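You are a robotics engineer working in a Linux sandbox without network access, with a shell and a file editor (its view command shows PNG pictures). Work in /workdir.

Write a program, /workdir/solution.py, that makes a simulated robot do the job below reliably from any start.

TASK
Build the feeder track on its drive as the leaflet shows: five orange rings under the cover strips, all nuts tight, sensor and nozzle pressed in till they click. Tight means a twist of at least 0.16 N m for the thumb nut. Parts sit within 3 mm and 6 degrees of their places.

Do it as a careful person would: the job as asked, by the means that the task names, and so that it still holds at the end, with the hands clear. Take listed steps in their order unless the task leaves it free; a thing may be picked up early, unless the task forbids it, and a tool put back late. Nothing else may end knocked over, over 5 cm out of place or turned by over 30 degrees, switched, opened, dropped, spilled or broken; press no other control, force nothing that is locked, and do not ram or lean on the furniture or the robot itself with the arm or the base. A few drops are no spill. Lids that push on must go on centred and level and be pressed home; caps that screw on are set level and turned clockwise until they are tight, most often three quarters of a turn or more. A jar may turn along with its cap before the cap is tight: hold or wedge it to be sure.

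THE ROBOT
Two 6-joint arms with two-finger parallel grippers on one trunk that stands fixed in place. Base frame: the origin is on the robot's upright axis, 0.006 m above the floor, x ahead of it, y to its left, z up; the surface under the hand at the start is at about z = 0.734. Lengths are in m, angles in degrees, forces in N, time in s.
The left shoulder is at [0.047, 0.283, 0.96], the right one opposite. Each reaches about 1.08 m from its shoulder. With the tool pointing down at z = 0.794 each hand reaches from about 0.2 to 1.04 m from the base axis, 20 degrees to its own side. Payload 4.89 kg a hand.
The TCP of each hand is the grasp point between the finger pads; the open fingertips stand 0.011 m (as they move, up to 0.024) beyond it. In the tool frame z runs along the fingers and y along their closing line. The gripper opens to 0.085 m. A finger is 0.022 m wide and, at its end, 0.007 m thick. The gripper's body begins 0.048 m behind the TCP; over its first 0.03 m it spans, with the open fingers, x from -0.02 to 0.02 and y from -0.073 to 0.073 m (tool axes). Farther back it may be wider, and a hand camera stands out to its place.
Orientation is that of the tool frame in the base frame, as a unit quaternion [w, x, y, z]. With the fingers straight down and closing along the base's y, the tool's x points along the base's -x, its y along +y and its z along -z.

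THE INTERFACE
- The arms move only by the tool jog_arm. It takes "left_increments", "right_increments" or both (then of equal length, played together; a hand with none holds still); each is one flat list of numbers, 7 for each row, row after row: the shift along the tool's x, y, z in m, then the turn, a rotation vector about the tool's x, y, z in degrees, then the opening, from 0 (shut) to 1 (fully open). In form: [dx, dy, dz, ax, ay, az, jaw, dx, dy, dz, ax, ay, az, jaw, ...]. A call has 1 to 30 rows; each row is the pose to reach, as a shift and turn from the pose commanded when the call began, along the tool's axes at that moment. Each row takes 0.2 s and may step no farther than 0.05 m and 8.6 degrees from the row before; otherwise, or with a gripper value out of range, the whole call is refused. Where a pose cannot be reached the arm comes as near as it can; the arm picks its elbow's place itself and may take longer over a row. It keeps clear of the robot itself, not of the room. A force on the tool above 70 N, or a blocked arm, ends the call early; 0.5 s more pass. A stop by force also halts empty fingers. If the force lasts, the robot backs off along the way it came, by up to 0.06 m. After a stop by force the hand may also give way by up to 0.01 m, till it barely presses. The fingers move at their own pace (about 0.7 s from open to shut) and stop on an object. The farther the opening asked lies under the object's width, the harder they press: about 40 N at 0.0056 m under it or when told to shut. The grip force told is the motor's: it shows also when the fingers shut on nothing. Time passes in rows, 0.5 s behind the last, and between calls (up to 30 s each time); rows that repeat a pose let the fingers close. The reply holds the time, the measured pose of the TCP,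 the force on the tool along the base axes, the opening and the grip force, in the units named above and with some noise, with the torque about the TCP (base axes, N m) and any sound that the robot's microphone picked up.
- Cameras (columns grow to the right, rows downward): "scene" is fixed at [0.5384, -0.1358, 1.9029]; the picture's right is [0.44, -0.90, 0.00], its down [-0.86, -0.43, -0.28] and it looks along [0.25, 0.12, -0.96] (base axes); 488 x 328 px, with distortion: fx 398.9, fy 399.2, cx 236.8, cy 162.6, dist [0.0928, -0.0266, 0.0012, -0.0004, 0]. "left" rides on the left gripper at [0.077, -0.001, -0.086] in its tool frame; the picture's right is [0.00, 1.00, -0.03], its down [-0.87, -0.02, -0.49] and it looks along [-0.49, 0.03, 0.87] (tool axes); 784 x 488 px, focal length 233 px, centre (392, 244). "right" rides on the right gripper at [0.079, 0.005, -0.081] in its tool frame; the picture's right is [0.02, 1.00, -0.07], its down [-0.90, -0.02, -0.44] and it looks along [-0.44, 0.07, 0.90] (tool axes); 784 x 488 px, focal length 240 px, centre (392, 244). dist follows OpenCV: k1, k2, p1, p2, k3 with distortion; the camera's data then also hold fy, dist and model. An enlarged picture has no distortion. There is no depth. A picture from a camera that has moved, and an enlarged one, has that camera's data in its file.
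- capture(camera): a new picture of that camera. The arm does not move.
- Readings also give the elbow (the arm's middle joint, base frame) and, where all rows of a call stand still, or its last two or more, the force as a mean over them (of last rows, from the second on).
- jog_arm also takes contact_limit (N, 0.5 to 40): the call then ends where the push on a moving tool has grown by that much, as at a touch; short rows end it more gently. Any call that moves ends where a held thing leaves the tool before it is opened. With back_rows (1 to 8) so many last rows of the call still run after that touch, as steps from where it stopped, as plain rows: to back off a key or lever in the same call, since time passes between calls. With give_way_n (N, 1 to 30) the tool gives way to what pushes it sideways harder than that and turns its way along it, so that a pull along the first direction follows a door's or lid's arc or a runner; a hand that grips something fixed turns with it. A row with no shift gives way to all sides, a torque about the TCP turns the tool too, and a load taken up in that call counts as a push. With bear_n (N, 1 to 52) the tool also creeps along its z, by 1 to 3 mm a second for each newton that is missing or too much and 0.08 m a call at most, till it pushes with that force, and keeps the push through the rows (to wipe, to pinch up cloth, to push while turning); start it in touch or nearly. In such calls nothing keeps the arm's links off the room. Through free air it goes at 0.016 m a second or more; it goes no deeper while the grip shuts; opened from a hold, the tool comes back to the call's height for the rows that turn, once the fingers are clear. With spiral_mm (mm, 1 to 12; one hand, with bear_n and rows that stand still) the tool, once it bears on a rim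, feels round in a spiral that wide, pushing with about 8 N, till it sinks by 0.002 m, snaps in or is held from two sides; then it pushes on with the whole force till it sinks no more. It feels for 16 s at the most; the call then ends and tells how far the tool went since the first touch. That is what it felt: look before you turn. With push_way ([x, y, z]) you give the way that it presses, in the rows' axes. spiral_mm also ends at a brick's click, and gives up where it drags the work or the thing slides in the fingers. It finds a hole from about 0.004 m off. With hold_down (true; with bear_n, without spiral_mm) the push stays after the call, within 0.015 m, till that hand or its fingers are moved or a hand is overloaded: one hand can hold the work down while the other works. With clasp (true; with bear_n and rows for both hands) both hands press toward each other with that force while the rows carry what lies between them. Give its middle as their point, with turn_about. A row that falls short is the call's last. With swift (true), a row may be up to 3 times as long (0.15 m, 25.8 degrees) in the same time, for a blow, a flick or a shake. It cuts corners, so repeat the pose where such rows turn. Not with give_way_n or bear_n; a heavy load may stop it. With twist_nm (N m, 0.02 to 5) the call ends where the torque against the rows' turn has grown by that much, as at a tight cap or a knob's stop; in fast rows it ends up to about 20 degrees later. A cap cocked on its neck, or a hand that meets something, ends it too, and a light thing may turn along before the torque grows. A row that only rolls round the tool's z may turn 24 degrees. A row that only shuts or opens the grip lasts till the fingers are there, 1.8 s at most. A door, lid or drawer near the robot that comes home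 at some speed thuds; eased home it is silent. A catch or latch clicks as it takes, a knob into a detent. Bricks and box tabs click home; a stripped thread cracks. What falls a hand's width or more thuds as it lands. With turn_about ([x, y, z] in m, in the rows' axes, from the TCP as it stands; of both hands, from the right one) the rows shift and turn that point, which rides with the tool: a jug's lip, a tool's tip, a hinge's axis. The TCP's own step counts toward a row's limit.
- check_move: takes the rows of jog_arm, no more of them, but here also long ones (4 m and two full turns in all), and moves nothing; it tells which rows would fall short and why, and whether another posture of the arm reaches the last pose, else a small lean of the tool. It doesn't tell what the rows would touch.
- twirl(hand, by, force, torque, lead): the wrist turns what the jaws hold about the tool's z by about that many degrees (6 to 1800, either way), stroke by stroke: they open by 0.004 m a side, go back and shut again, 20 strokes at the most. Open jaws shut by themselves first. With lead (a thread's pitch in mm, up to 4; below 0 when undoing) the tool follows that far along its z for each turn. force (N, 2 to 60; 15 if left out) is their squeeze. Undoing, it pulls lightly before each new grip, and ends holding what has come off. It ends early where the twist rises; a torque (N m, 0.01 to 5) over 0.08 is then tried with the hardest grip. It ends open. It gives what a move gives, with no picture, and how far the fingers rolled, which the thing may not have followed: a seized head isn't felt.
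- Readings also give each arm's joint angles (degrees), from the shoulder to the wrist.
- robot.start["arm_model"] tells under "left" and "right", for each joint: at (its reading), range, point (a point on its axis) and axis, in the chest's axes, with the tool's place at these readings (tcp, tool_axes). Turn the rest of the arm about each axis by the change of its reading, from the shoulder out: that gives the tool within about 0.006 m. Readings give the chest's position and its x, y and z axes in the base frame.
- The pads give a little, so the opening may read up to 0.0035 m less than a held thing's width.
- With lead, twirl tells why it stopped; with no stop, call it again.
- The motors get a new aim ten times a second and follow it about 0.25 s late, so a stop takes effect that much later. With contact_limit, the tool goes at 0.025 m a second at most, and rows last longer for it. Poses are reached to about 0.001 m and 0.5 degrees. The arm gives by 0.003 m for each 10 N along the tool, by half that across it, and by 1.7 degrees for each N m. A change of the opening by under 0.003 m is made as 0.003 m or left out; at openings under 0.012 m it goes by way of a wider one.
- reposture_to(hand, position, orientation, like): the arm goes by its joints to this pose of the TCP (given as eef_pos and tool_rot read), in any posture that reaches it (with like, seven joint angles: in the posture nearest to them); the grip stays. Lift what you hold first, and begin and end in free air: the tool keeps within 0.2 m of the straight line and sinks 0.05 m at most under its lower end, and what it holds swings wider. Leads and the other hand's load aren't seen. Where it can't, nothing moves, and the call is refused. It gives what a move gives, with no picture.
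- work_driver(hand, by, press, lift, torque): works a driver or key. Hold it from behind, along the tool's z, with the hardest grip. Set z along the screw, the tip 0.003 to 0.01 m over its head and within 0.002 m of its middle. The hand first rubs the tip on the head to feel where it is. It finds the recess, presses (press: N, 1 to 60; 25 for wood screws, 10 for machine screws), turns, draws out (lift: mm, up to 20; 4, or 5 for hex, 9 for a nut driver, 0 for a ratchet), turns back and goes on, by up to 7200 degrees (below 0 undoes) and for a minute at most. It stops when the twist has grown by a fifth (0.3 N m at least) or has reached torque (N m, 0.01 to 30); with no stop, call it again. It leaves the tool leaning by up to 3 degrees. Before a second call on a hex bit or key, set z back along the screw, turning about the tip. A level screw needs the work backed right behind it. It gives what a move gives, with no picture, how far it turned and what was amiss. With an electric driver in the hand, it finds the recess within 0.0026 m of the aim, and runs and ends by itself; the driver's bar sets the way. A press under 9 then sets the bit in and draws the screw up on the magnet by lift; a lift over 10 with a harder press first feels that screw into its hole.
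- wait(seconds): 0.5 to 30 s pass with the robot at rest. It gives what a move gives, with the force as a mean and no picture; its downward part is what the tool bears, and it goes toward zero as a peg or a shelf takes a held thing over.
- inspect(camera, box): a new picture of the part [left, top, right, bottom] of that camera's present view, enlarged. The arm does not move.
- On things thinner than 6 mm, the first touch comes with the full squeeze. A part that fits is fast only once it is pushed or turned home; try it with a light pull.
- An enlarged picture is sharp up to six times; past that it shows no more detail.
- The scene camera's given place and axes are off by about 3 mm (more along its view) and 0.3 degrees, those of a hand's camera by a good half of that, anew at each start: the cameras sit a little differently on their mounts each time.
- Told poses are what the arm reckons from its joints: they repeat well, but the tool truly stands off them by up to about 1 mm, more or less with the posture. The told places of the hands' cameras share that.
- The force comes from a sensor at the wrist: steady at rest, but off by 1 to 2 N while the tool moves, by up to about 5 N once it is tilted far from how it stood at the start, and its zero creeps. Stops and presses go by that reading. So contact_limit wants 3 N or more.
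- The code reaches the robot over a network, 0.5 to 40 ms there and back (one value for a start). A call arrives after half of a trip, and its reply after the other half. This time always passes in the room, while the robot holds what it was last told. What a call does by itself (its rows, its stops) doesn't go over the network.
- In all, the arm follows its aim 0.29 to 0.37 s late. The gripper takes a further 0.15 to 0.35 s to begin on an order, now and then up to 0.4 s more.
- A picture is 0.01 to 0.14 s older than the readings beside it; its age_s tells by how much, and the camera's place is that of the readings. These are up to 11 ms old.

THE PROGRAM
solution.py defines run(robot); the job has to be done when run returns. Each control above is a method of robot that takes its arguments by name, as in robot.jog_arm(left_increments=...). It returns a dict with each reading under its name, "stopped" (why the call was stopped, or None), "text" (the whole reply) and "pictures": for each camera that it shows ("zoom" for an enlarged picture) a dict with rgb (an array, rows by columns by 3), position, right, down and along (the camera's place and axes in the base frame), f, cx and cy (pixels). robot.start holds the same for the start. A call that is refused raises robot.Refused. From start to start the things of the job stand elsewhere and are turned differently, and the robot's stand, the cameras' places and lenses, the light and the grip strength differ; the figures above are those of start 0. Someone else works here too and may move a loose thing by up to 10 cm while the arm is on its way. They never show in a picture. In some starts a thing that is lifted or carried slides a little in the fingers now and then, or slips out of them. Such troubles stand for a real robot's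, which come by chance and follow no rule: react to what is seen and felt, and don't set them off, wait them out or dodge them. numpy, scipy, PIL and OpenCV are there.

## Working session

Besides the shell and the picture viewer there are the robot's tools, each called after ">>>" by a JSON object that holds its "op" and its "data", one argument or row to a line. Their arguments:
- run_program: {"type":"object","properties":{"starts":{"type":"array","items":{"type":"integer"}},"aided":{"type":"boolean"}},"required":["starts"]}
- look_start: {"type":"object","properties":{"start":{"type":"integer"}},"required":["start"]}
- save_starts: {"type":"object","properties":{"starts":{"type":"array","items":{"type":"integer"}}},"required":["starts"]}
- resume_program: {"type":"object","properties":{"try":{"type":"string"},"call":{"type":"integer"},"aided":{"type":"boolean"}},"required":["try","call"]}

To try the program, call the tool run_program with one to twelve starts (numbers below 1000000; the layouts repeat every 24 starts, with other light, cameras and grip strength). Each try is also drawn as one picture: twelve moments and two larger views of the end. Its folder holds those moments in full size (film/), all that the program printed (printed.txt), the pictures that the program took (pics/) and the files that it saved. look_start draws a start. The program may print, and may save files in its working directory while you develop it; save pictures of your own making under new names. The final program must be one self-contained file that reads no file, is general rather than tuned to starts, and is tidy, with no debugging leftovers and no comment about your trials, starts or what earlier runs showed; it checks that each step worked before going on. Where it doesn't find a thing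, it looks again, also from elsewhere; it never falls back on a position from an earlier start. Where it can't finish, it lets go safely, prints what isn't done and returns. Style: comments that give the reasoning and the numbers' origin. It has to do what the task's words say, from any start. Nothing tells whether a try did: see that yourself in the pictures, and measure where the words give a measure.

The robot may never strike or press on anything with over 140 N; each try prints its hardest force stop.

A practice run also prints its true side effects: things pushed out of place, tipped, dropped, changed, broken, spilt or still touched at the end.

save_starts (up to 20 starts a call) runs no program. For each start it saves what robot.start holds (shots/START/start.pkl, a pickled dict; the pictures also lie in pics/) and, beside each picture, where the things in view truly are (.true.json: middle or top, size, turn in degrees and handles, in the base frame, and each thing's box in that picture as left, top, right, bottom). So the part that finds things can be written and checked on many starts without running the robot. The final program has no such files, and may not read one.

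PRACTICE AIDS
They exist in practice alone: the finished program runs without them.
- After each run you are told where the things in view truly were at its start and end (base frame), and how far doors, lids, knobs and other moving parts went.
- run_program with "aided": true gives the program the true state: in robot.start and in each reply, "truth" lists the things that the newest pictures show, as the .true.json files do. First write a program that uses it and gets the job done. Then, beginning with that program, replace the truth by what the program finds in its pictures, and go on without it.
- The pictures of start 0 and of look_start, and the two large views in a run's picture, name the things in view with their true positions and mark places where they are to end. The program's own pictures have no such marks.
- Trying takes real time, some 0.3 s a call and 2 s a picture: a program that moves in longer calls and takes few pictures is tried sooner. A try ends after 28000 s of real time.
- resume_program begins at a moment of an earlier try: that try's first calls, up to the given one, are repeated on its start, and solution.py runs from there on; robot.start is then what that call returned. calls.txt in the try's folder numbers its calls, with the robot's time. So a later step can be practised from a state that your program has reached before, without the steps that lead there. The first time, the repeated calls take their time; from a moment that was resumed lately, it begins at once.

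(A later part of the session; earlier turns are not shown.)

```bash
cd /workdir; cat src/70_grips.py src/25_parts.py
```

```text
# ----------------------------------------------------------------------------------------------
# Choosing a grip that works both where a part lies and where it has to go
# ----------------------------------------------------------------------------------------------

# A pinch, in the part's frame and in mm: the closing line, the way the fingers point, the width,
# the spots that may come between the pads, how far the tips may pass them (best first), and the
# steepest slant of the fingers with which the part can still be built in.
Pinch = collections.namedtuple("Pinch", "across toward width spots depths slant")
BLOCK_PINCHES = [Pinch(X, -Z, 19.8, [(0, 0, 22)], (9, 6, 3), 55),
                 Pinch(Y, -Z, 31.7, [(0, 0, 24)], (5, 3), 55),
                 *(Pinch(Z, toward, 29.7, [(0, 0, 15.15)], (5, 2), -1) for toward in (X, Y))]
PINCHES = {
    "bed": [Pinch(Y, -Z, 59, [(x, 0, 4) for x in (0, -9, 9, -18, 18)], (9, 6, 3, 1), 35),
            Pinch(Y, -Z, 59, [(x, 0, 4) for x in (-34, 34, -50, 50)], (6, 3, 1), -1)],
    "rail": [Pinch(Y, -Z, 12.8, [(x, 0, 5.5) for x in (0, -12, 12, -24, 24)], (4.2, 3, 1.5), 25),
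             Pinch(Y, -Z, 12.8, [(x, 0, 5.5) for x in (-45, 45, -70, 70, -95, 95)], (4.2, 1.5), -1)]
    + [Pinch(Z, side * Y, 9, [(x, 0, 4.5) for x in (0, -30, 30, -60, 60, -90, 90)], (5, 2, -1), -1)
       for side in (-1, 1)],
    "strip": [Pinch(Y, -Z, 2.8, [(0, 7, 11)], (6.5, 4), 30),
              Pinch(X, -Z, 27.8, [(0, 7, 11)], (6.5, 4, 1), 30),
              Pinch(Z, -Y, 3, [(x, 6, 1.5) for x in (-28, 28, -48, 48, -68, 68)], (4, 2.5), -1),
              Pinch(Z, Y, 3, [(x, -3, 1.5) for x in (0, -35, 35, -68, 68)], (5, 3), -1),
              Pinch(Y, -Z, 16.8, [(x, 0, 2) for x in (-35, 35, -68, 68)], (1.2,), -1)],
    "stop": BLOCK_PINCHES,
    "air": BLOCK_PINCHES,
    "ring": [Pinch(X, -Z, 31.9, [(0, 0, 3.5)], (1.5, 0.5), 12)],
    "nut": [Pinch(X, -Z, 21.6, [(0, 0, 12)], (6, 4, 2), 50),
            Pinch(Z, Y, 16.6, [(0, 0, 8.3)], (5, 2), -1)],
    "nozzle": [Pinch(X, -Z, 13.8, [(0, 0, z) for z in (30, 33)], (7, 5, 3, 1), 55),
               Pinch(X, Z, 7.9, [(0, 0, 7)], (4, 2), -1),
               Pinch(Z, Y, 38.3, [(0, 0, 19.55)], (4, 2), -1)],
    "sensor": [Pinch(X, -Z, 13.8, [(0, 0, z) for z in (29, 32, 35)], (7, 5, 3, 1), 55),
               Pinch(X, Z, 11.8, [(0, 0, 7)], (4, 2), -1),
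               Pinch(Z, Y, 42.4, [(0, 0, 21.5)], (4, 2), -1)],
}
SLANTS = [0, 3, 6, 9, 12, 16, *range(20, 181, 5)]

# Let go at one of these tilts, a part falls upright: its centroid is then inside its lowest edge.
TOPPLES = {"ring": (60, 70), "strip": (-60, 60, 67), "rail": (-45, 45)}

# The tool's pose in the part's frame, whether the part can be built in when held so, and by how
# much the fingers may come short of that pose and still hold it.
Hold = collections.namedtuple("Hold", "cost width tool builds spare")
# The tool's pose for taking the part, and the pose that the part is to be brought into.
Plan = collections.namedtuple("Plan", "cost hand hold take goal")


def bites(shape, tool, width):
    """Whether the hand would meet the part anywhere but with its pads."""
    points = apply(tool, np.vstack(hand_skin(round(width / MM) + 1)))
    points = points[((points > shape.low) & (points < shape.high)).all(1)]
    return any((solid.depth(points) < 0).any() for solid in shape.solids)


@functools.lru_cache(None)
def holds(kind, scale):
    found, k, shape = [], scale * MM, kit_shape(kind, scale)
    for number, pinch in enumerate(PINCHES[kind]):
        is_across = pinch.across is Z or (shape.is_long and pinch.across is Y)
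        slants = sorted({side * slant for slant in SLANTS for side in (-1, 1) if slant <= 40 or not is_across})
        for side, slant in itertools.product((-1, 1), slants):
            y = side * pinch.across
            R = turn(y, slant) @ pose(np.c_[np.cross(y, pinch.toward), y, pinch.toward])
            asides = (0, -4, 4, -7, 7, -9, 9) if slant % 90 and not is_across else (0,)
            for spot, depth, aside in itertools.product(pinch.spots, pinch.depths, asides):
                cost = (2 * number + 0.2 * (abs(spot[0]) + abs(spot[2] - pinch.spots[0][2]))
                        + 3 * pinch.depths.index(depth) + 0.6 * abs(aside) + 8 * (abs(aside) > 7))
                tool = shift(k * np.array(spot)) @ R @ shift(aside * MM, 0, k * depth - fingertip(k * pinch.width))
                if not bites(shape, tool, k * pinch.width):
                    spare = k * (depth - min(pinch.depths) + 2)
                    found.append(Hold(cost, k * pinch.width, tool, abs(slant) <= pinch.slant, spare))
    return found


def twins(kind, T):
    """The poses in which a part looks just as it does in this one."""
    return [T @ turn(Z, degrees) for degrees in range(0, 360, KINDS[kind].period or 10)]


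def backed(T, distance):
    """A tool pose drawn back as steeply as the gap between its fingers allows."""
    return shift(distance * unit(Z - T[2, 1] * T[:3, 1])) @ T


class Room:
    """Tells whether the hand fits in somewhere."""

    def __init__(self, scene, without=None):
        self.fine, self.coarse = scene.relief(1 * MM, without), scene.relief(7 * MM, without)
        self.table, self.failures = scene.table, scene.failures

    def is_clear(self, hand, T, *openings):
        skins = [hand_skin(round(opening / MM)) for opening in openings]
        return (all(self.fine.headroom(apply(T, fingers)) > 0.6 * MM for fingers, _ in skins)
                and self.coarse.headroom(apply(T, skins[-1][1])) > 5 * MM
                and self.coarse.headroom(arm_skin(hand.side, T)) > 10 * MM)

    def fits(self, hand, T, *openings):
        return hand.reaches(T) and self.is_clear(hand, T, *openings)

    def grips(self, hand, T, width):
        """Whether the hand has room to come in open and to shut."""
        way_in = (hand.within_reach(backed(T, mm * MM)) for mm in (12, 22, 34))
        return (self.fits(hand, T, width, open_for(width))
                and all(self.is_clear(hand, before, open_for(width)) for before in way_in))

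    def costs(self, hand, tools, widths):
        """For tool poses (holds by poses): how awkward each is, infinite where it plainly fails."""
        posture = Posture(hand.side, tools)
        tilt = np.degrees(np.arccos(np.clip(-tools[..., 2, 2], -1, 1)))
        costs = (0.2 * tilt + (tilt / 12) ** 2 + np.maximum(abs(posture.roll) - 120, 0) / 25
                 + 100 * np.maximum(posture.stretch - 0.78, 0)
                 + 250 * np.maximum(self.table + 0.17 - ARM_BASE[2] - posture.wrist[..., 2], 0))
        costs[~posture.feasible() | (tilt > 70)] = np.inf
        at = np.nonzero(np.isfinite(costs))
        tools, widths = tools[at], widths[at[0]]

        def heights(relief, points):
            points = points @ np.swapaxes(tools[:, :3, :3], 1, 2) + tools[:, None, :3, 3]
            return (points[..., 2] - relief.under(points)).min(1, initial=1)

        corners = np.array([(x, y, 1) for x in (-1, 1) for y in (-1, 1)])
        pads = np.c_[0 * widths, widths / 2 + FINGER_GAP, fingertip(widths)][:, None]
        tips = corners * (pads + [0.011, 0.007, 0])
        body = np.hstack([corners * (pads + [0.0195, 0.013, -0.046]), corners * (pads + [0.014, 0.031, -0.050]),
                          corners * np.c_[(0 * widths + 0.014, *knuckle(widths + 2 * FINGER_GAP))][:, None],
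                          corners * (0 * pads + [0.034, 0.028, -0.068]) + [0.082, 0, 0]])
        wrist = 0 * pads + [0, 0, -0.19]
        meets = ((heights(self.fine, tips) < 0.6 * MM) | (heights(self.coarse, body) < 5 * MM)
                 | (heights(self.coarse, wrist) < 0.07))
        costs[at] += np.where(meets, np.inf, 2 * (heights(self.coarse, tips) < 0))
        for T in self.failures:
            is_near = np.linalg.norm(tools[:, :3, 3] - T[:3, 3], axis=1) < 0.02
            costs[at] += 4 * (is_near & ((tools[:, :3, :3] * T[:3, :3]).sum((1, 2)) > 2.9))
        return costs


class Planner:
    """Finds the grip for a part: straight to its seat, or to a stopover for a better grip."""

    STOPOVER = 25       # what setting a part down and taking it again costs

    def __init__(self, scene, part, start):
        self.scene, self.part, self.room = scene, part, Room(scene, part)
        self.holds = holds(part.kind, part.scale)
        self.own, self.widths, self.tools, self.builds, spares = map(np.array, zip(*self.holds))
        is_round = not KINDS[part.kind].period
        if is_round and abs(start[2, 2]) < 0.95:    # lying: its x is made level, for the pads to close along
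            start = start @ turn(Z, heading(start[2, :2]) + 90)
        straight = [T for T in twins(part.kind, start) if not is_round or abs(T[2, 0]) < 0.6]
        # At a price, the shutting fingers may turn a part a little, or roll a long one.
        nudges = [(0, np.eye(4))]
        if not is_round or abs(start[2, 2]) < 0.95:
            nudges += [(30, turn(Z, degrees)) for degrees in (-7, 7) if part.kind != "bed"]
        if part.shape.is_long:
            nudges += [(3 * abs(degrees), turn(start[:3, 0], degrees)) for degrees in (-4, 4, -8, 8, -13, 13)]
        middle = apply(start, part.shape.middle)
        self.starts = [about(middle, nudge) @ T for _, nudge in nudges for T in straight]
        self.taking = self.costs(self.starts) + np.repeat([price for price, _ in nudges], len(straight))
        # Of a rolled hand one fingertip stands higher, and that one too has to reach well down the part.
        rolls = np.repeat([np.hypot(*nudge[2, :2]) for _, nudge in nudges], len(straight))
        self.taking[:, np.outer(self.widths / 2, rolls) > spares[:, None] - 1.5 * MM] = np.inf

    def costs(self, poses):
        """Hands by holds by the part's poses."""
        return np.array([np.hstack([self.room.costs(hand, (T @ self.tools)[:, None], self.widths)
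                                    for T in poses]) for hand in self.scene.hands])

    def best(self, starts, taking, goals, giving, surcharges=0):
        """The cheapest pair of ends that stands the close check, and the goal's number.

        Ends that fail the check are struck out."""
        totals = self.own + taking.min(2) + (giving + surcharges).min(2)
        while np.isfinite(totals.min()):
            h, n = at = np.unravel_index(totals.argmin(), totals.shape)
            hand, hold = self.scene.hands[h], self.holds[n]
            start, goal = taking[at].argmin(), (giving[at] + surcharges).argmin()
            if not self.room.grips(hand, starts[start] @ hold.tool, hold.width):
                taking[h, n, start] = np.inf
            elif not self.room.grips(hand, goals[goal] @ hold.tool, hold.width):
                giving[h, n, goal] = np.inf
            else:
                return Plan(totals[at], hand, hold, starts[start] @ hold.tool, goals[goal]), goal
            totals[at] = hold.cost + taking[at].min() + (giving[at] + surcharges).min()
        return None, None

    def any_grip(self):
        """A plan, or None, that takes the part and leaves it where it is."""
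        return self.best(self.starts, self.taking, self.starts, self.taking)[0]

    def aside(self, kept_free):
        """A plan, or None, that only takes the part out of the way."""
        stops = [T for T, fall in zip(*self.scene.stopovers(self.part, kept_free))
                 if 0 < fall < 10 or angle(T[2, :3], self.part.T[2, :3]) < 20 or T[2, 2] > 0.99]
        return self.best(self.starts, self.taking, stops, self.costs(stops))[0] if stops else None

    def plan(self, seat, lift, stopovers_made):
        """A plan, or None, and whether it leads to the seat, which is entered from so far above."""
        if np.isinf(self.taking).all():
            return None, False
        seats, toll = twins(self.part.kind, seat), self.STOPOVER * (1 + stopovers_made)
        seating = self.costs(seats) + 0.3 * self.costs([raised(T, lift) for T in seats])
        seating[:, ~self.builds] = np.inf
        if self.part.kind == "ring":    # the fingers have to stand over the rails
            seating[:, :, [abs(T[:3, 0] @ seat[:3, 1]) < 0.99 for T in seats]] = np.inf
        direct, _ = self.best(self.starts, self.taking, seats, seating)
        if direct and direct.cost < toll + 10:
            return direct, True

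        stops, falls = self.scene.stopovers(self.part)
        if not stops:
            return direct, True
        goals, giving = seats + stops, np.dstack([seating, self.costs(stops)])
        ends = np.r_[np.zeros(len(seats)), np.where(falls, toll + 10 + falls, np.inf)]
        for _ in range(40):
            # From the seat backward: what it costs to go on from each stopover, by up to two more.
            onward, struck = ends, np.isinf(giving).sum()
            for _ in range(3):
                from_hold = self.own + (giving + onward).min(2)
                onward = np.where(np.isinf(ends), toll + (giving + from_hold[..., None]).min((0, 1)), ends)
            plan, first = _, n = self.best(self.starts, self.taking, goals, giving, onward)
            # The close check of the way on may strike out what made that stopover cheap.
            for _ in range(3):
                if n is not None and np.isinf(ends[n]):
                    _, n = self.best(goals[n:n + 1], giving[..., n:n + 1], goals, giving, onward)
            if not plan or np.isinf(giving).sum() == struck:
                break
        return plan, bool(plan) and first < len(seats)


# ----------------------------------------------------------------------------------------------
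# The kit. Sizes are in mm, measured in close pictures from several sides; the whole kit comes
# some percent larger or smaller, which the drive and the bed tell.
# ----------------------------------------------------------------------------------------------

STUDS = [(x, y) for y in (23.1, -23.1) for x in (50, -50)]
SOCKET_X = 94           # the bed's square sockets; STOP is at +x, AIR at -x
STUD_HEIGHT, DRIVE_HEIGHT = 30.5, 78

# For each kind: how many there are; its colour and the share of its outline that has it at least;
# how well a true match scores; after how many degrees round z it looks the same (0: round); and
# the ways it can lie, as turns away from upright.
Kind = collections.namedtuple("Kind", "count colour share likeness period lies")
UPRIGHT, ON_SIDE, UPSIDE_DOWN = (X, 0), (X, 90), (X, 180)
KINDS = {
    "bed": Kind(1, "grey", 0.8, 0.9, 180, [UPRIGHT]),
    "rail": Kind(2, "green", 0.7, 0.9, 180, [UPRIGHT, ON_SIDE]),
    "holder": Kind(1, "grey", 0.7, 0.85, 180, [UPRIGHT, ON_SIDE]),
    "strip": Kind(2, "grey", 0.8, 0.85, 360, [UPRIGHT, (X, 133), (X, -90)]),
    "big rack": Kind(1, "wood", 0.45, 0.8, 180, [UPRIGHT]),
    "ring rack": Kind(1, "wood", 0.45, 0.7, 180, [UPRIGHT]),
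    "stop": Kind(1, "red", 0.6, 0.85, 180, [UPRIGHT, ON_SIDE, (Y, 90), (X, 39), UPSIDE_DOWN]),
    "air": Kind(1, "blue", 0.6, 0.85, 180, [UPRIGHT, ON_SIDE, (Y, 90), (X, 39), UPSIDE_DOWN]),
    "ring": Kind(5, "orange", 0.25, 0.93, 0, [UPRIGHT, UPSIDE_DOWN]),
    "nut": Kind(4, "brass", 0.45, 0.93, 0, [UPRIGHT, ON_SIDE, (X, 51), UPSIDE_DOWN]),
    "nozzle": Kind(1, "brass", 0.3, 0.74, 0, [UPRIGHT, (X, 93), UPSIDE_DOWN]),
    "sensor": Kind(1, "dark", 0.35, 0.76, 0, [UPRIGHT, (X, 94), UPSIDE_DOWN]),
}


@functools.lru_cache(None)
def kit_shape(kind, scale, stretch=1):
    """A thing's shape. Parts stand on z = 0 as built in; the drive has its top there."""
    k = scale * MM

    def slab(*sizes):
        return box(*np.multiply(sizes, k))

    def rod(*sizes):
        return disc(*np.multiply(sizes, k))

    def block(bore):
        return [slab(19.8, 31.7, 8, 30), slab(11.8, 11.8, 0.3, 8)], [rod(bore, 15, 30)]

    def rack(length, width, batten, aside, short):      # its height is the same at any size
        length, board, top = length * stretch, 6 / scale, 13.7 / scale
        return [slab(length, width, 0, board)] + [slab(length - short, batten, board, top, 0, y)
                                                  for y in (-aside, aside)], []

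    return Shape(*{
        "drive": lambda: ([slab(167.5, 53.9, -11, 0), slab(223.2, 91.2, -DRIVE_HEIGHT, -70.5)]
                          + [rod(5, 0, STUD_HEIGHT, x, y) for x, y in STUDS], []),
        "drive body": lambda: ([slab(180, 52, -70, -11)], []),
        "whole track": lambda: ([slab(238, 76, 0, 42)], []),      # with some 4 mm to spare
        "bed": lambda: ([slab(229.5, 59, 0, 8)],
                        [rod(5.8, 0, 8, x, y) for x, y in STUDS]
                        + [slab(12.6, 12.6, 0, 8, x) for x in (-SOCKET_X, SOCKET_X)]),
        "rail": lambda: ([slab(215.5, 12.8, 0, 9)], [rod(5.8, 0, 9, x) for x in (-50, 50)]),
        "strip": lambda: ([slab(159.4, 16.8, 0, 3), slab(27.8, 2.8, 3, 17.8, 0, 7)],
                          [rod(5.8, 0, 3, x, 2) for x in (-50, 50)]),
        "stop": lambda: block(12.3),
        "air": lambda: block(8.3),
        "ring": lambda: ([rod(31.9, 0, 4.5), rod(29.5, 4.5, 6.9)], [rod(22.8, 0, 6.9)]),
        "nut": lambda: ([rod(21.6, 6, 16.6), rod(11.8, 0, 6)], [rod(5.5, 0, 16.6)]),
        "sensor": lambda: ([rod(11.8, 0.3, 14), rod(17.8, 14, 19), rod(13.8, 19, 37.9),
                            rod(9, 37.9, 42.7)], []),
        "nozzle": lambda: ([rod(7.9, 0.4, 14), rod(17, 14, 22), rod(13.8, 22, 35.8),
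                            rod(12, 35.8, 38.7)], []),
        "holder": lambda: ([slab(220, 48, 0, 18)], []),
        "big rack": lambda: rack(278, 191, 9.5, 28.8, 0),
        "ring rack": lambda: rack(254, 48, 5, 8, 12),
        # The leaflet leans back at 62 degrees from its foot at y = 0: steps that enclose it.
        "leaflet": lambda: ([slab(426, 300 - 20 * n, 0, 20 * n + 25, 0, 146) for n in range(14)], []),
    }[kind]())


# A step of the leaflet: the part, its place and turn on the drive, the height at which its foot
# meets what guides it, and the block that it goes into, if any.
Step = collections.namedtuple("Step", "name kind place yaw entry guide", defaults=[None])
STEPS = [
    Step("bed", "bed", (0, 0, 0), 0, STUD_HEIGHT),
    Step("rail 1", "rail", (0, 23.1, 8), 0, STUD_HEIGHT),
    Step("rail 2", "rail", (0, -23.1, 8), 0, STUD_HEIGHT),
    Step("stop block", "stop", (SOCKET_X, 0, 0), 0, 9),
    # The rings' places are 33 apart; half a millimetre more gives each some room to drop in.
    *(Step(f"ring {n + 1}", "ring", (33.5 * (2 - n), 0, 8), 0, 17) for n in range(5)),
    Step("air block", "air", (-SOCKET_X, 0, 0), 0, 9),
    Step("cover strip 1", "strip", (0, 21.1, 17), 0, STUD_HEIGHT),
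    Step("cover strip 2", "strip", (0, -21.1, 17), 180, STUD_HEIGHT),
    *(Step(f"thumb nut {n + 1}", "nut", (x, y, 20), 0, STUD_HEIGHT) for n, (x, y) in enumerate(STUDS)),
    Step("nozzle", "nozzle", (-SOCKET_X, 0, 16), 0, 30, "air"),
    Step("sensor", "sensor", (SOCKET_X, 0, 16), 0, 30, "stop"),
]
```

```bash
cd /workdir; cat src/40_arm.py src/35_relief.py
```

```text
# ----------------------------------------------------------------------------------------------
# The arms
# ----------------------------------------------------------------------------------------------

# Link sizes, from robot.start["arm_model"] turned back to zero readings. The left arm is the
# mirror image of the right one.
ARM_BASE = np.array([0.06, -0.42, 0.96])
UPPER_ARM, FOREARM, WRIST_ASIDE, WRIST_AHEAD, HAND_LENGTH = 0.425, 0.392, 0.134, 0.100, 0.242
LONGEST_STRETCH = 0.812     # upper arm and forearm with 13 degrees left in the elbow
MIRROR = np.diag([1.0, -1, 1, 1])
POINTING_DOWN = pose(np.diag([-1.0, 1, -1]))
GIVE = 0.4 * MM             # how far arm and pads yield to a newton along the tool
FINGER_GAP = 3.5 * MM       # between each open pad and a part


def open_for(width):
    return max(width + 2 * FINGER_GAP, 0.0125)     # narrower openings go by way of a wider one


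class Posture:
    """The elbow-up posture of an arm for a tool pose, or for an array of them."""

    def __init__(self, side, T):
        self.flip = MIRROR if side == "left" else np.eye(4)
        x, y, z, place = np.moveaxis((self.flip @ T @ self.flip)[..., :3, :], -1, 0)
        self.wrist = place - HAND_LENGTH * z - ARM_BASE
        radius = np.maximum(np.linalg.norm(self.wrist[..., :2], axis=-1), WRIST_ASIDE + 0.01)
        base = np.arctan2(self.wrist[..., 1], self.wrist[..., 0]) - np.arcsin(WRIST_ASIDE / radius)
        self.ahead = np.stack([np.cos(base), np.sin(base), 0 * base], -1)
        aside = self.ahead[..., [1, 0, 2]] * [-1, 1, 1]
        self.bend = np.degrees(np.arccos(np.clip(dot(z, aside), -1, 1)))
        self.roll = self.flip[1, 1] * np.degrees(np.arctan2(dot(x, aside), dot(y, aside)))
        nod = np.arctan2(-dot(z, self.ahead), -z[..., 2])
        self.out = dot(self.wrist, self.ahead) - WRIST_AHEAD * np.cos(nod)
        self.up = self.wrist[..., 2] + WRIST_AHEAD * np.sin(nod)
        self.stretch = np.hypot(self.out, self.up)
        self.outward = self.ahead @ self.flip[:3, :3]

    def feasible(self, spare=0.0):
        return ((0.3 < self.stretch) & (self.stretch < LONGEST_STRETCH - spare)
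                & (abs(self.bend - 90) < 62) & (abs(self.roll) < 171))

    def joints(self):
        """The wrist's two ends, the forearm's end and the elbow."""
        opening = np.arccos(min((UPPER_ARM ** 2 + self.stretch ** 2 - FOREARM ** 2)
                                / (2 * UPPER_ARM * self.stretch), 1))
        lean = np.arctan2(self.out, self.up) - opening
        in_plane = [(dot(self.wrist, self.ahead), self.wrist[2]), (self.out, self.up),
                    (UPPER_ARM * np.sin(lean), UPPER_ARM * np.cos(lean))]
        return apply(self.flip, ARM_BASE + [self.wrist, *(a * self.ahead + b * Z for a, b in in_plane)])


def camera_pose(picture):
    u, _, vt = np.linalg.svd(np.transpose([picture[k] for k in ("right", "down", "along")]))
    return pose(u @ vt, picture["position"])


def attitude(direction, yaw):
    """The tool pointing down and turned by yaw, then swung to point along the direction."""
    return swing(-Z, direction) @ turn(Z, yaw) @ POINTING_DOWN


def yaw_of(T):
    return heading((swing(T[:3, 2], -Z) @ T @ POINTING_DOWN)[:3, 0])


def leaning(way, degrees):
    """Straight down, leant toward a level direction."""
    return np.sin(np.radians(degrees)) * way - np.cos(np.radians(degrees)) * Z


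@functools.lru_cache(None)
def hand_skin(opening_mm):
    """Points on the fingers and on the rest of the hand with its camera, in the tool's frame."""
    def skin(half, outline, spacing, x=0.0):
        ring = np.vstack([np.linspace(a, b, int(np.hypot(*np.subtract(a, b)) / spacing) + 1, False)
                          for a, b in zip(outline, outline[1:] + outline[:1])])
        return np.array([(x + dx, y, z) for y, z in ring
                         for dx in np.linspace(-half, half, int(2 * half / spacing) + 2)])

    pieces = gripper_pieces(opening_mm * MM)
    fingers = [skin(half, outline, 4 * MM) for half, outline in pieces if half < 0.012]
    rest = [skin(half, outline, 12 * MM) for half, outline in pieces if half >= 0.012]
    camera = [(-0.028, -0.068), (-0.028, -0.13), (0.028, -0.13), (0.028, -0.068)]
    return np.vstack(fingers), np.vstack(rest + [skin(0.034, camera, 12 * MM, 0.082)])


def arm_skin(side, T):
    """Points on the underside of the wrist and the forearm, whose housings are 60 mm in radius."""
    joints = [apply(T, [0, 0, -0.19]), *Posture(side, T).joints()]
    spine = np.vstack([np.linspace(a, b, 6) for a, b in zip(joints, joints[1:])])
    ball = unit(np.array([(x, y, z) for x in (-1, 0, 1) for y in (-1, 0, 1) for z in (-1.5, -0.3)]))
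    return (spine[:, None] + 0.06 * ball).reshape(-1, 3)


def paced(waypoints, stride):
    """Rows along a path, at most a stride and 8 degrees apart, with a soft start and end."""
    lengths = [max(d / stride, a / 8, 1e-6) for d, a in map(apart, waypoints, waypoints[1:])]
    marks = np.r_[0, np.cumsum(lengths)]
    count = np.arange(1, int(marks[-1]) + 4)
    speeds = np.minimum(np.minimum(count, count[::-1]) / 2.5, 1)
    places = np.interp(np.cumsum(speeds) / speeds.sum() * marks[-1], marks, np.arange(len(marks)))
    legs = np.minimum(places.astype(int), len(lengths) - 1)
    return [between(waypoints[k], waypoints[k + 1], at - k) for k, at in zip(legs, places)]


class Trouble(Exception):
    """A step did not work out."""


class Hand:
    """One arm with its gripper and camera. pose is what it reads, aim what it was last told."""

    def __init__(self, robot, side):
        self.robot, self.side = robot, side
        self.sounds = []
        self.note(robot.start)
        self.aim, self.jaw = self.pose, FULL_OPENING
        self.lens = robot.start["pictures"][side]
        self.mount = self.told_mount = inverse(self.pose) @ camera_pose(self.lens)
        self.grey = None        # how this camera shows the table
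        self.load = None        # the thing in the fingers, posed in the tool's frame
        self.origin = None      # where that thing lay
        self.dropped = None     # the thing that left the fingers, where it did

    def note(self, reply):
        w, x, y, z = reply[self.side + "_tool_rot"]
        self.pose = pose(Rotation.from_quat([x, y, z, w]).as_matrix(), reply[self.side + "_eef_pos"])
        self.opening = reply[self.side + "_grip_width"]
        self.force = np.array(reply[self.side + "_contact_force"])
        self.moment = np.array(reply[self.side + "_moment"])
        self.reply = reply
        if reply.get("heard"):
            self.sounds.append(str(reply["heard"]))
            log("HEARD", reply["heard"])  #DEV

    @property
    def carried(self):
        """The load in the base frame."""
        return self.load and self.load.at(self.pose @ self.load.T)

    def play(self, rows, **options):
        """Runs poses as rows; tells whether they ran to their end."""
        for first in range(0, len(rows), 30):
            batch, held = rows[first:first + 30], self.opening
            numbers = [float(n) for step in inverse(self.aim) @ np.array(batch)
                       for n in (*step[:3, 3], *rotation_vector(step), self.jaw / FULL_OPENING)]
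            self.note(self.robot.jog_arm(**{self.side + "_increments": numbers}, **options))
            # After a stop or a press, the robot counts on from about where it got to.
            self.aim = self.pose if self.reply["stopped"] or "bear_n" in options else batch[-1]
            if self.load and self.opening < 0.4 * held:
                self.dropped, self.load = self.carried, None
                log("DROP", self.reply["stopped"], self.dropped.middle)  #DEV
                raise Trouble("a part slipped out of the fingers")
            if self.reply["stopped"]:
                return False
        return True

    def move(self, *waypoints, stride=0.04, **options):
        rows = paced([self.aim, *waypoints], stride)
        return self.play(rows + rows[-1:], **options)

    def take_bearings(self):
        """In free air the reading tells what the robot counts from, but for half a least step."""
        distance, degrees = apart(self.pose, self.aim)
        self.aim = between(self.aim, self.pose, 1 if distance > MM or degrees > 0.6 else 0.5)

    def home_in(self, T):
        """Reaches a pose as nearly as the arm can: it makes no step of less than a millimetre."""
        for _ in range(4):
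            self.take_bearings()
            if self.approach(T, limit=6) > 2.5 * MM:
                raise Trouble("something is in the hand's way")
            distance, degrees = apart(self.pose, T)
            if distance < 0.7 * MM and degrees < 0.4:
                break

    def approach(self, T, limit=4):
        """Goes to a pose until it meets something for good; tells how far short of it."""
        for _ in range(4):
            before = self.pose
            if self.move(T, stride=0.004, contact_limit=limit) or apart(before, self.pose)[0] < MM:
                break
        return apart(self.pose, T)[0]

    def set_down(self, height):
        """Lowers the tool until it is borne, giving way to what guides it; tells how far above the height."""
        free = self.force
        for _ in range(8):
            before = self.pose[2, 3]
            self.move(raised(self.aim, min(height - before, 0) - 2.5 * MM), stride=0.003, contact_limit=6)
            felt = self.force - free
            log("  down", (self.pose[2, 3] - height) / MM, felt, bool(self.reply["stopped"]))  #DEV
            if np.hypot(*felt[:2]) > 2:
                self.move(shift(GIVE * felt * [0.6, 0.6, 0.5]) @ self.aim)
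            elif felt[2] > 3.5 or before - self.pose[2, 3] < 0.4 * MM or self.pose[2, 3] < height - 6 * MM:
                break
        return self.pose[2, 3] - height

    def bear_down(self, push, rows, **options):
        """Runs rows while pushing straight down with so many newtons, however the tool leans."""
        self.play(rows, bear_n=push, push_way=[float(n) for n in -self.aim[2, :3]], **options)

    def grip(self, opening):
        self.jaw = float(np.clip(opening, 0, FULL_OPENING))
        self.play([self.aim] * 2)

    def let_go(self):
        """Opens a little and draws back; gives what it held."""
        part, self.load = self.carried, None
        if self.jaw < self.opening - MM:
            self.grip(open_for(self.opening))
        self.play([self.within_reach(backed(self.aim, mm * MM)) for mm in (5, 12, 22, 30, 34, 34)])
        return part

    def enlarge(self, points):
        """An enlarged picture that holds the points (tool frame) as far as the camera sees them."""
        size = np.array(self.lens["rgb"].shape[1::-1])
        local = apply(inverse(self.told_mount), points)
        pixels = self.lens["f"] * local[:, :2] / np.maximum(local[:, 2:], 0.005)
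        pixels = np.clip(pixels + [self.lens["cx"], self.lens["cy"]], 0, size)
        half = size * max((np.ptp(pixels, axis=0) / size).max(), 1 / 6) / 2     # sharp up to 6 times
        middle = np.clip((pixels.min(0) + pixels.max(0)) / 2, half, size - half)
        corners = [int(round(n)) for n in (*(middle - half), *(middle + half))]
        return self.robot.inspect(camera=self.side, box=corners)["pictures"]["zoom"]

    def finger_pictures(self):
        return [self.enlarge([(x, y * side, z) for x in (-0.017, 0.017) for y in (0.035, 0.057)
                              for z in (-0.032, 0.017)]) for side in (-1, 1)]

    def view(self, points, margin):
        """A picture of the points (base frame) with a margin round them."""
        around = margin * np.vstack([np.eye(3), -np.eye(3)])
        local = apply(inverse(self.pose), np.reshape(points, (-1, 1, 3)) + around).reshape(-1, 3)
        picture = self.enlarge(local)
        tool = camera_pose(picture) @ inverse(self.told_mount)
        return View(picture, tool @ self.mount, tool, self)

    def reaches(self, T):
        return Posture(self.side, T).feasible()

    def outward(self, point):
        """The level direction in which the arm stretches toward a point."""
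        return Posture(self.side, shift(point) @ POINTING_DOWN).outward

    def within_reach(self, T):
        """The pose, drawn toward the shoulder as far as need be."""
        for _ in range(3):
            posture = Posture(self.side, T)
            T = shift(-max(posture.stretch - LONGEST_STRETCH, 0) * posture.outward) @ T
        return T

    def skin(self, T):
        points = list(hand_skin(round(max(self.jaw, self.opening) / MM)))
        if self.load:
            points.append(apply(self.load.T, self.load.shape.skin))
        return np.vstack([apply(T, np.vstack(points)), arm_skin(self.side, T)])

    def sweep(self, A, B):
        """Poses from A to B, turning the way round that keeps the wrist inside its range."""
        rolled = Posture(self.side, B).roll - Posture(self.side, A).roll
        yaw = yaw_of(A)
        by = min(wrap(yaw_of(B) - yaw) + np.array([-360, 0, 360]), key=lambda by: abs(by + rolled))
        count = int(max(apart(A, B)[0] / 0.015, abs(by) / 7, angle(A[:3, 2], B[:3, 2]) / 4)) + 2
        return [shift(A[:3, 3] + share * (B[:3, 3] - A[:3, 3]))
                @ attitude(unit(A[:3, 2] + share * (B[:3, 2] - A[:3, 2])), yaw + share * by)
                for share in np.linspace(0, 1, count)]


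# ----------------------------------------------------------------------------------------------
# What stands in the way
# ----------------------------------------------------------------------------------------------

class Thing:
    def __init__(self, kind, scale, T, stretch=1):
        self.kind, self.scale, self.T, self.stretch = kind, scale, T, stretch
        self.shape = kit_shape(kind, scale, stretch)
        self.troubles = 0           # how often it has balked
        self.is_fresh = False       # just found again, and not yet looked at closely
        self.is_fast = False        # tightened, or clicked in

    @property
    def middle(self):
        return apply(self.T, self.shape.middle)

    @property
    def corners(self):
        return apply(self.T, self.shape.corners)

    @property
    def outlines(self):
        return [apply(self.T, solid.corners) for solid in self.shape.solids]

    def at(self, T):
        return Thing(self.kind, self.scale, T, self.stretch)


class Relief:
    """The height of the table and the things on it, each grown sideways by a margin."""

    CORNER, CELLS = np.array([0.2, -1.1]), np.array([1200, 2200])      # one cell a millimetre

    def __init__(self, table, things, margin):
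        self.heights = np.full(self.CELLS[::-1], table, np.float32)
        solids = [corners for thing in things for corners in thing.outlines]
        for corners in sorted(solids, key=lambda c: c[:, 2].max()):
            hull = cv2.convexHull(np.round(8 * (corners[:, :2] - self.CORNER) / MM).astype(np.int32))
            top = float(corners[:, 2].max())
            cv2.fillConvexPoly(self.heights, hull, top, shift=3)
            cv2.polylines(self.heights, [hull], True, top, max(round(2 * margin / MM), 1), shift=3)

    def under(self, points):
        cells = np.clip(np.round((points[..., :2] - self.CORNER) / MM).astype(int), 0, self.CELLS - 1)
        return self.heights[cells[..., 1], cells[..., 0]]

    def headroom(self, points):
        return float((points[:, 2] - self.under(points)).min())
```

```bash
cd /workdir; cat src/60_scene.py; sed -n 1,304p src/30_vision.py | grep -n "^def \|^class \|    def " 
```

```text
# ----------------------------------------------------------------------------------------------
# The scene: what lies where, and moving and looking among it
# ----------------------------------------------------------------------------------------------

class Scene:
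    def __init__(self, robot):
        self.robot = robot
        self.hands = [Hand(robot, "left"), Hand(robot, "right")]
        self.busy = set(self.hands)     # the hands that are not parked
        self.table = 0.75               # a safe guess, for the first moves only
        self.drive = self.leaflet = self.table_edge = None
        self.loose = []                 # parts, racks and holder, in the base frame
        self.built = []                 # parts on the drive, in the drive's frame
        self.cluttered = None           # a chart, and where on it the table is not bare
        self.failures = []              # tool poses at which something went wrong
        self.phantoms = []              # finds that a closer look did not bear out

    @property
    def scale(self):
        return self.drive.scale

    def assembly(self):
        body = Thing("drive body", self.scale, self.drive.T)
        return [self.drive, body] + [part.at(self.drive.T @ part.T) for part in self.built]

    def things(self):
        return (self.assembly() if self.drive else []) + self.loose

    def relief(self, margin, without=None):
        things = [thing for thing in self.things() + [self.leaflet] if thing and thing is not without]
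        return Relief(self.table, things, margin)

    # ------------------------------------------------------------------------------ moving

    def travel(self, hand, goal, stride=0.04):
        """Moves through free air, no higher than need be: a part that slips then falls less far."""
        for other in self.busy - {hand}:
            self.park(other)
        self.busy = {hand}
        self.fly(hand, goal, stride)

    def fly(self, hand, goal, stride=0.04):
        def hump(needs):
            needs = ndimage.maximum_filter1d(np.maximum(needs, 0), 3)
            return np.minimum(np.maximum.accumulate(needs), np.maximum.accumulate(needs[::-1])[::-1])

        hand.take_bearings()
        # A part that nobody has seen yet, or that has been moved, may stand 30 mm high.
        relief, path = Relief(self.table + 0.02, self.things(), 0.015), hand.sweep(hand.aim, goal)
        for _ in range(2):
            if self.leaflet:
                backs = hump([0.012 - self.leaflet_gap(hand.skin(T)) for T in path])
                path = [shift(-back * self.leaflet.T[:3, 1]) @ T for back, T in zip(backs, path)]
            lifts = hump([0.018 - relief.headroom(hand.skin(T)) for T in path])
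            path = [hand.within_reach(raised(T, lift)) for lift, T in zip(lifts, path)]
        # Straight up and straight down at the ends, as far as the arm's reach allows.
        up, down = ([hand.within_reach(raised(end, share * (top[2, 3] - end[2, 3]))) for share in (0.3, 0.7)]
                    for end, top in ((hand.aim, path[0]), (goal, path[-1])))
        if not hand.move(*up, *path, *down[::-1], goal, stride=stride) or apart(hand.pose, goal)[0] > 0.01:
            raise Trouble(f"the {hand.side} arm stopped on its way: {hand.reply['stopped']}")
        if apart(hand.pose, goal)[0] > 0.002: log("ARRIVAL", apart(hand.pose, goal))  #DEV

    def leaflet_gap(self, points):
        x, y, z = apply(inverse(self.leaflet.T), points).T
        side, _, top = self.leaflet.shape.high + 0.02
        return np.where((abs(x) < side) & (z < top), z / np.tan(np.radians(62)) - y, 1).min()

    def park(self, hand):
        """Before its own shoulder a hand is out of the other's way and clear of the table."""
        self.fly(hand, shift(0.45, 0.5 if hand.side == "left" else -0.5, self.table + 0.3) @ POINTING_DOWN)
        self.busy.discard(hand)

    def hand_near(self, point):
        return self.hands[int(point[1] < 0)]

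    def hand_for(self, point):
        """The hand that is at work, if the point is well within its sight, or else the nearer one."""
        for hand in self.busy:
            if Posture(hand.side, shift(point) @ POINTING_DOWN).stretch < LONGEST_STRETCH + 0.05:
                return hand
        return self.hand_near(point)

    # ------------------------------------------------------------------------------ looking

    def viewpoints(self, hand, point, distance, sight):
        """Tool poses from which the camera sees the point along about that line of sight, best first."""
        outward, yaw, options = hand.outward(point), yaw_of(hand.aim), []
        for lean, turned in itertools.product(range(-10, 41, 10), range(-180, 180, 15)):
            R = attitude(leaning(outward, lean), yaw + turned)
            for slant, farther in itertools.product(range(-20, 46, 5), (1, 1.25, 1.6)):
                ray = unit(unit(sight) + np.tan(np.radians(slant)) * outward)
                x, y, z = ray @ R[:3, :3]
                ahead, aside = np.degrees(np.arctan2([-x, y], z))
                if -2 < ahead < 32 and abs(aside) < 35:     # where no finger is in the picture
                    cost = (abs(slant) + 30 * farther + 0.08 * abs(turned) + 0.2 * abs(lean)
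                            + 0.2 * abs(ahead - 12) + 0.05 * abs(aside))
                    eye = point - farther * distance * ray
                    options.append((cost, pose(R[:3, :3], eye - R[:3, :3] @ hand.mount[:3, 3])))
        poses = np.array([T for _, T in sorted(options, key=lambda option: option[0])])
        return poses[Posture(hand.side, poses).feasible(0.002)]

    def look(self, hand, point, distance, sight=-Z):
        """Brings the camera to bear on a point; from another side, if the drive hides it."""
        relief, walls = self.relief(0.015), Relief(self.table, self.assembly() if self.drive else [], 0.004)
        for degrees in (0, 50, -50, 100, -100, 180):
            for T in self.viewpoints(hand, point, distance, apply(turn(Z, degrees), sight)):
                ray = np.linspace(point, apply(T, hand.mount[:3, 3]), 30)
                in_sight = walls.headroom(ray) > 0 or walls.headroom(ray[:1]) <= 0
                if in_sight and relief.headroom(hand.skin(T)) > 0.018:
                    return self.travel(hand, T)
        raise Trouble(f"the {hand.side} camera cannot get a view of {np.round(point, 2)}")

    def overview(self, points):
        """Wide pictures from 0.35 m over the points, one arm's first."""
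        views = []
        for point in sorted(points, key=lambda point: self.hand_near(point) not in self.busy):
            hand = self.hand_near(point)
            beyond = Posture(hand.side, shift(point) @ POINTING_DOWN).stretch - LONGEST_STRETCH
            point = np.asarray(point) - max(beyond - 0.17, 0) * hand.outward(point)
            self.look(hand, point, 0.35)
            if hand.grey is None:
                hand.mount = true_mount(hand.finger_pictures(), hand.told_mount)
            views.append(hand.view(point, 0.21))
            if hand.grey is None:
                hand.grey = np.median(views[-1].rgb[::4, ::4], axis=(0, 1))
        return views

    def find_the_drive(self):
        views = []
        for x, ys in ((0.83, (0.26, 0.08)), (0.7, (0.15, 0.45)), (0.95, (0.45, 0.15))):
            views += self.overview([(x, side * y, self.table) for y in ys for side in (1, -1)])
            score, drive = find_drive(views)
            log("drive at first", round(score, 2), drive.scale, drive.T[:3, 3])  #DEV
            if score > 0.45:    # it may show in one picture only, which leaves its distance open
                around = apply(drive.T, [(-0.13, 0.03, 0), (0, -0.08, 0), (0.13, 0.03, 0)])
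                views += self.overview([(*point[:2], self.table) for point in around])
                score, drive = find_drive(best_views(views, drive.middle, 5))
            log("drive", round(score, 2), drive.scale, drive.T[:3, 3])  #DEV
            if score > 0.52:
                self.drive, self.table = drive, drive.corners[:, 2].min()
                return views
        raise Trouble("the drive is nowhere to be seen")

    def table_points(self, rows, columns):
        """Points on the table in the drive's axes, in a snaking order."""
        return [apply(self.drive.T, [x, y, self.table - self.drive.T[2, 3]])
                for n, y in enumerate(rows) for x in columns[::-1 if n % 2 else 1]]

    def points_round(self, point):
        return [[*point[:2], self.table] + apply(turn(Z, degrees), 0.09 * X) for degrees in (45, 135, 225, 315)]

    def survey(self):
        for hand in self.hands:
            self.park(hand)
        views = self.find_the_drive()
        views += self.overview(self.table_points((0.21, 0, -0.21), np.linspace(-0.44, 0.44, 5)))
        chart, yaw = Chart(views), heading(self.drive.T[:3, 0])
        edges = chart.edges(self.table)
        along, across, _ = np.moveaxis(apply(inverse(self.drive.T), chart.points(self.table)), -1, 0)

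        bare = (abs(along) < 0.45) & (abs(across) < 0.2) & (cv2.blur(abs(edges), (31, 31)) < 0.05)
        for hand in self.hands:
            pixels = [(view, view.project(chart.points(self.table)[bare][::7])) for view in views if view.hand is hand]
            hand.grey = np.median(np.vstack([view.rgb[tuple(np.int32(at[view.shows(at)]).T[::-1])]
                                             for view, at in pixels]), axis=0)

        turns = yaw + np.arange(-25, 25, 0.5)
        self.leaflet = find_leaflet(chart, self.table, (across > 0.1) & (abs(along) < 0.6), turns)
        in_front = (across < -0.12) & (abs(along) < 0.6)
        self.table_edge = chart.border(edges * in_front, np.full(edges.shape, 0.5, np.float32), 0.8, turns)
        points = chart.points(self.table)
        on_table = (abs(along) < 0.5) & (abs(across) < 0.33) & (apply(inverse(self.table_edge), points)[..., 1] > 0.02)
        self.cluttered = Chart([]), ~on_table | (cv2.blur(abs(chart.edges(self.table + 0.01)), (9, 9)) > 0.06)
        for kind in KINDS:
            self.loose += [thing for score, thing in self.search(kind, KINDS[kind].count, chart) if score > 0.7]
        dev_survey(self, chart)  #DEV

    def search(self, kind, count, chart):
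        """Matches of a kind on the table and its racks, apart from the things already known."""
        points = chart.points(self.table)
        x, y, _ = np.moveaxis(apply(inverse(self.leaflet.T), points), -1, 0)
        allowed = (y < 0.005) | (abs(x) > self.leaflet.shape.high[0] - 0.005)
        allowed &= apply(inverse(self.table_edge), points)[..., 1] > -0.06
        allowed &= abs(apply(inverse(self.drive.T), points)[..., 0]) < 0.64
        # Parts lie on the table, on a rack's board (6 mm) or on its battens (14 mm).
        floors = self.table + np.array([0] if kind in ("big rack", "ring rack", "holder") else [0.002, 0.012])
        return find_things(kind, count, self.scale, chart, floors, allowed, self.things(), self.phantoms)

    def search_track(self, kind, chart):
        """Matches of a kind that has fallen onto the drive or onto what is built there."""
        x, y, _ = np.moveaxis(apply(inverse(self.drive.T), chart.points(self.table)), -1, 0)
        allowed, top = (abs(x) < 0.13) & (abs(y) < 0.045), self.drive.T[2, 3]
        return [match for floors in ([0.003, 0.013], [0.022, 0.032]) for match in
                find_things(kind, 1, self.scale, chart, top + np.array(floors), allowed, self.things(), self.phantoms)]

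    def look_for(self, kind, point):
        """Finds a part that has been moved or dropped: round where it was last, then everywhere."""
        views, matches = [], []
        for points in (self.points_round(point), self.table_points((-0.25, -0.08, 0.12), np.linspace(-0.53, 0.53, 6))):
            views += self.overview(points)
            chart = Chart(views)
            matches += self.search(kind, 1, chart)
            if all(score < 0.92 for score, _ in matches):
                matches += self.search_track(kind, chart)
            dev_chart(self, chart, [thing for _, thing in matches])  #DEV
            if any(score > 0.75 for score, _ in matches):
                break
        # A part that leans on something matches only half as well; the closer look will tell.
        score, part = max(matches, key=lambda match: match[0], default=(0, None))
        if score > 0.4:
            log("look_for", kind, score, part.middle, "from", point, dev_err(part))  #DEV
            part.is_fresh = True
            self.loose.append(part)

    def revise(self, part):
        """Finds the things next to a part anew: one may have been moved, or was half hidden at first."""
        ground = Relief(self.table, [part], 0.04)
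        near = [thing for thing in self.loose if thing is not part
                and (ground.under(apply(thing.T, thing.shape.skin)).max() > self.table + MM or overlap(part, thing))]
        chart = Chart(self.overview(self.points_round(part.middle) + [thing.middle for thing in near]))
        self.loose = [thing for thing in self.loose if thing not in near]
        for kind, count in collections.Counter(thing.kind for thing in near).items():
            self.loose += [thing for score, thing in self.search(kind, count, chart) if score > 0.7]
        dev_chart(self, chart, [])  #DEV

    def stopovers(self, part, kept_free=()):
        """Poses on bare table in which a part may be let go, and how far (mm) it topples down from each."""
        chart, cluttered = self.cluttered
        points = chart.points(self.table)
        others = [thing for thing in (*self.things(), self.leaflet, *kept_free) if thing is not part]
        taken = cluttered | (Relief(self.table, others, 0.01).under(points) > self.table + MM)
        free = ndimage.distance_transform_edt(~taken) * chart.cell
        ways = [(lie, height, 0) for lie in KINDS[part.kind].lies for height in ((0, 6) if part.kind == "bed" else (0,))]
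        ways += [((X, tilt), fall, fall) for tilt in TOPPLES.get(part.kind, ()) for fall in (1, 5, 9, 18, 30)]
        lying = [(resting(part.kind, part.scale, turn(Z, yaw) @ turn(*lie), (0, 0, height * MM)), fall)
                 for lie, height, fall in ways for yaw in range(0, 360, 15)]
        # Roomy spots near the part, well within an arm's reach and not behind the drive come first.
        x, y, _ = np.moveaxis(apply(inverse(self.drive.T), points), -1, 0)
        reach = np.linalg.norm(abs(points[..., :2]) - abs(ARM_BASE[:2]), axis=-1)
        merit = (np.minimum(free, part.shape.size[0] / 2 + 0.05) - 0.05 * np.linalg.norm(points - part.middle, axis=-1)
                 - 0.3 * np.maximum(reach - 0.82, 0) - 0.025 * ((abs(x) < 0.17) & (y > 0)))
        found, spots = [], 0
        for _ in range(60):
            spot, count = points[np.unravel_index(merit.argmax(), merit.shape)], len(found)
            for thing, fall in lying:
                cells = (apply(thing.T, thing.shape.skin)[:, :2] + spot[:2] - chart.low) / chart.cell
                if ndimage.map_coordinates(free, cells.T[::-1], order=0).min() > 0.012:
                    found.append((shift(spot) @ thing.T, fall))
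            spots += len(found) > count
            if spots == 5:
                break
            merit[np.linalg.norm(points - spot, axis=-1) < (0.12 if len(found) > count else 0.03)] = -1
        # Long parts may also go across the big rack's battens.
        relief = Relief(self.table, [thing for thing in others if thing.kind != "big rack"], 0.015)
        for rack in [t for t in self.loose if t.kind == "big rack" and part.shape.is_long]:
            for x, yaw in itertools.product(np.arange(-0.09, 0.1, 0.015), (75, 90, 105, 255, 270, 285)):
                T = rack.T @ shift(x, 0, rack.shape.high[2]) @ turn(Z, yaw)
                if relief.under(apply(T, part.shape.skin)).max() < self.table + MM:
                    found.append((T, 0))
        return [T for T, _ in found], np.array([fall for _, fall in found])
10:def fingertip(opening):
15:def knuckle(opening):
21:def gripper_pieces(opening):
38:class View:
41:    def __init__(self, picture, camera, tool=None, hand=None):
56:    def eye(self):
59:    def shade(self, colour, where=...):
67:        def band(values, *corners):
84:    def from_tool(self):
91:    def grown(mask, pixels):
95:    def project(self, points):
99:    def rays(self, pixels):
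103:    def at_height(self, pixels, z):
107:    def pixel_size(self, point):
110:    def paint(self, mask, corners):
114:    def silhouette(self, outlines):
120:    def shows(self, pixels, border=3):
126:    def read(image, pixels):
131:    def step_finder(self, corners):
142:        def clarity(points, normals):
149:    def contrast(self, pixels, normals, reach):
169:def edges_in(view, shape, T, blockers=()):
184:def nearest_steps(view, pixels, normals, reach):
198:def settle_edges(edges_of, views, x, sigmas, reaches):
220:def pad_edges():
236:def true_mount(pictures, told):
240:    def mount(x):
243:    def edges_of(view, x):
244:        def seen(x, points):
268:def fit(shape, T, views, reaches, sigmas=(10, 10, 10, 10, 10, 10), frame=np.eye(3), blockers=(),
275:    def posed(x):
279:    def edges_of(view, x):
293:def edge_score(shape, T, views, tolerance, blockers=()):
```

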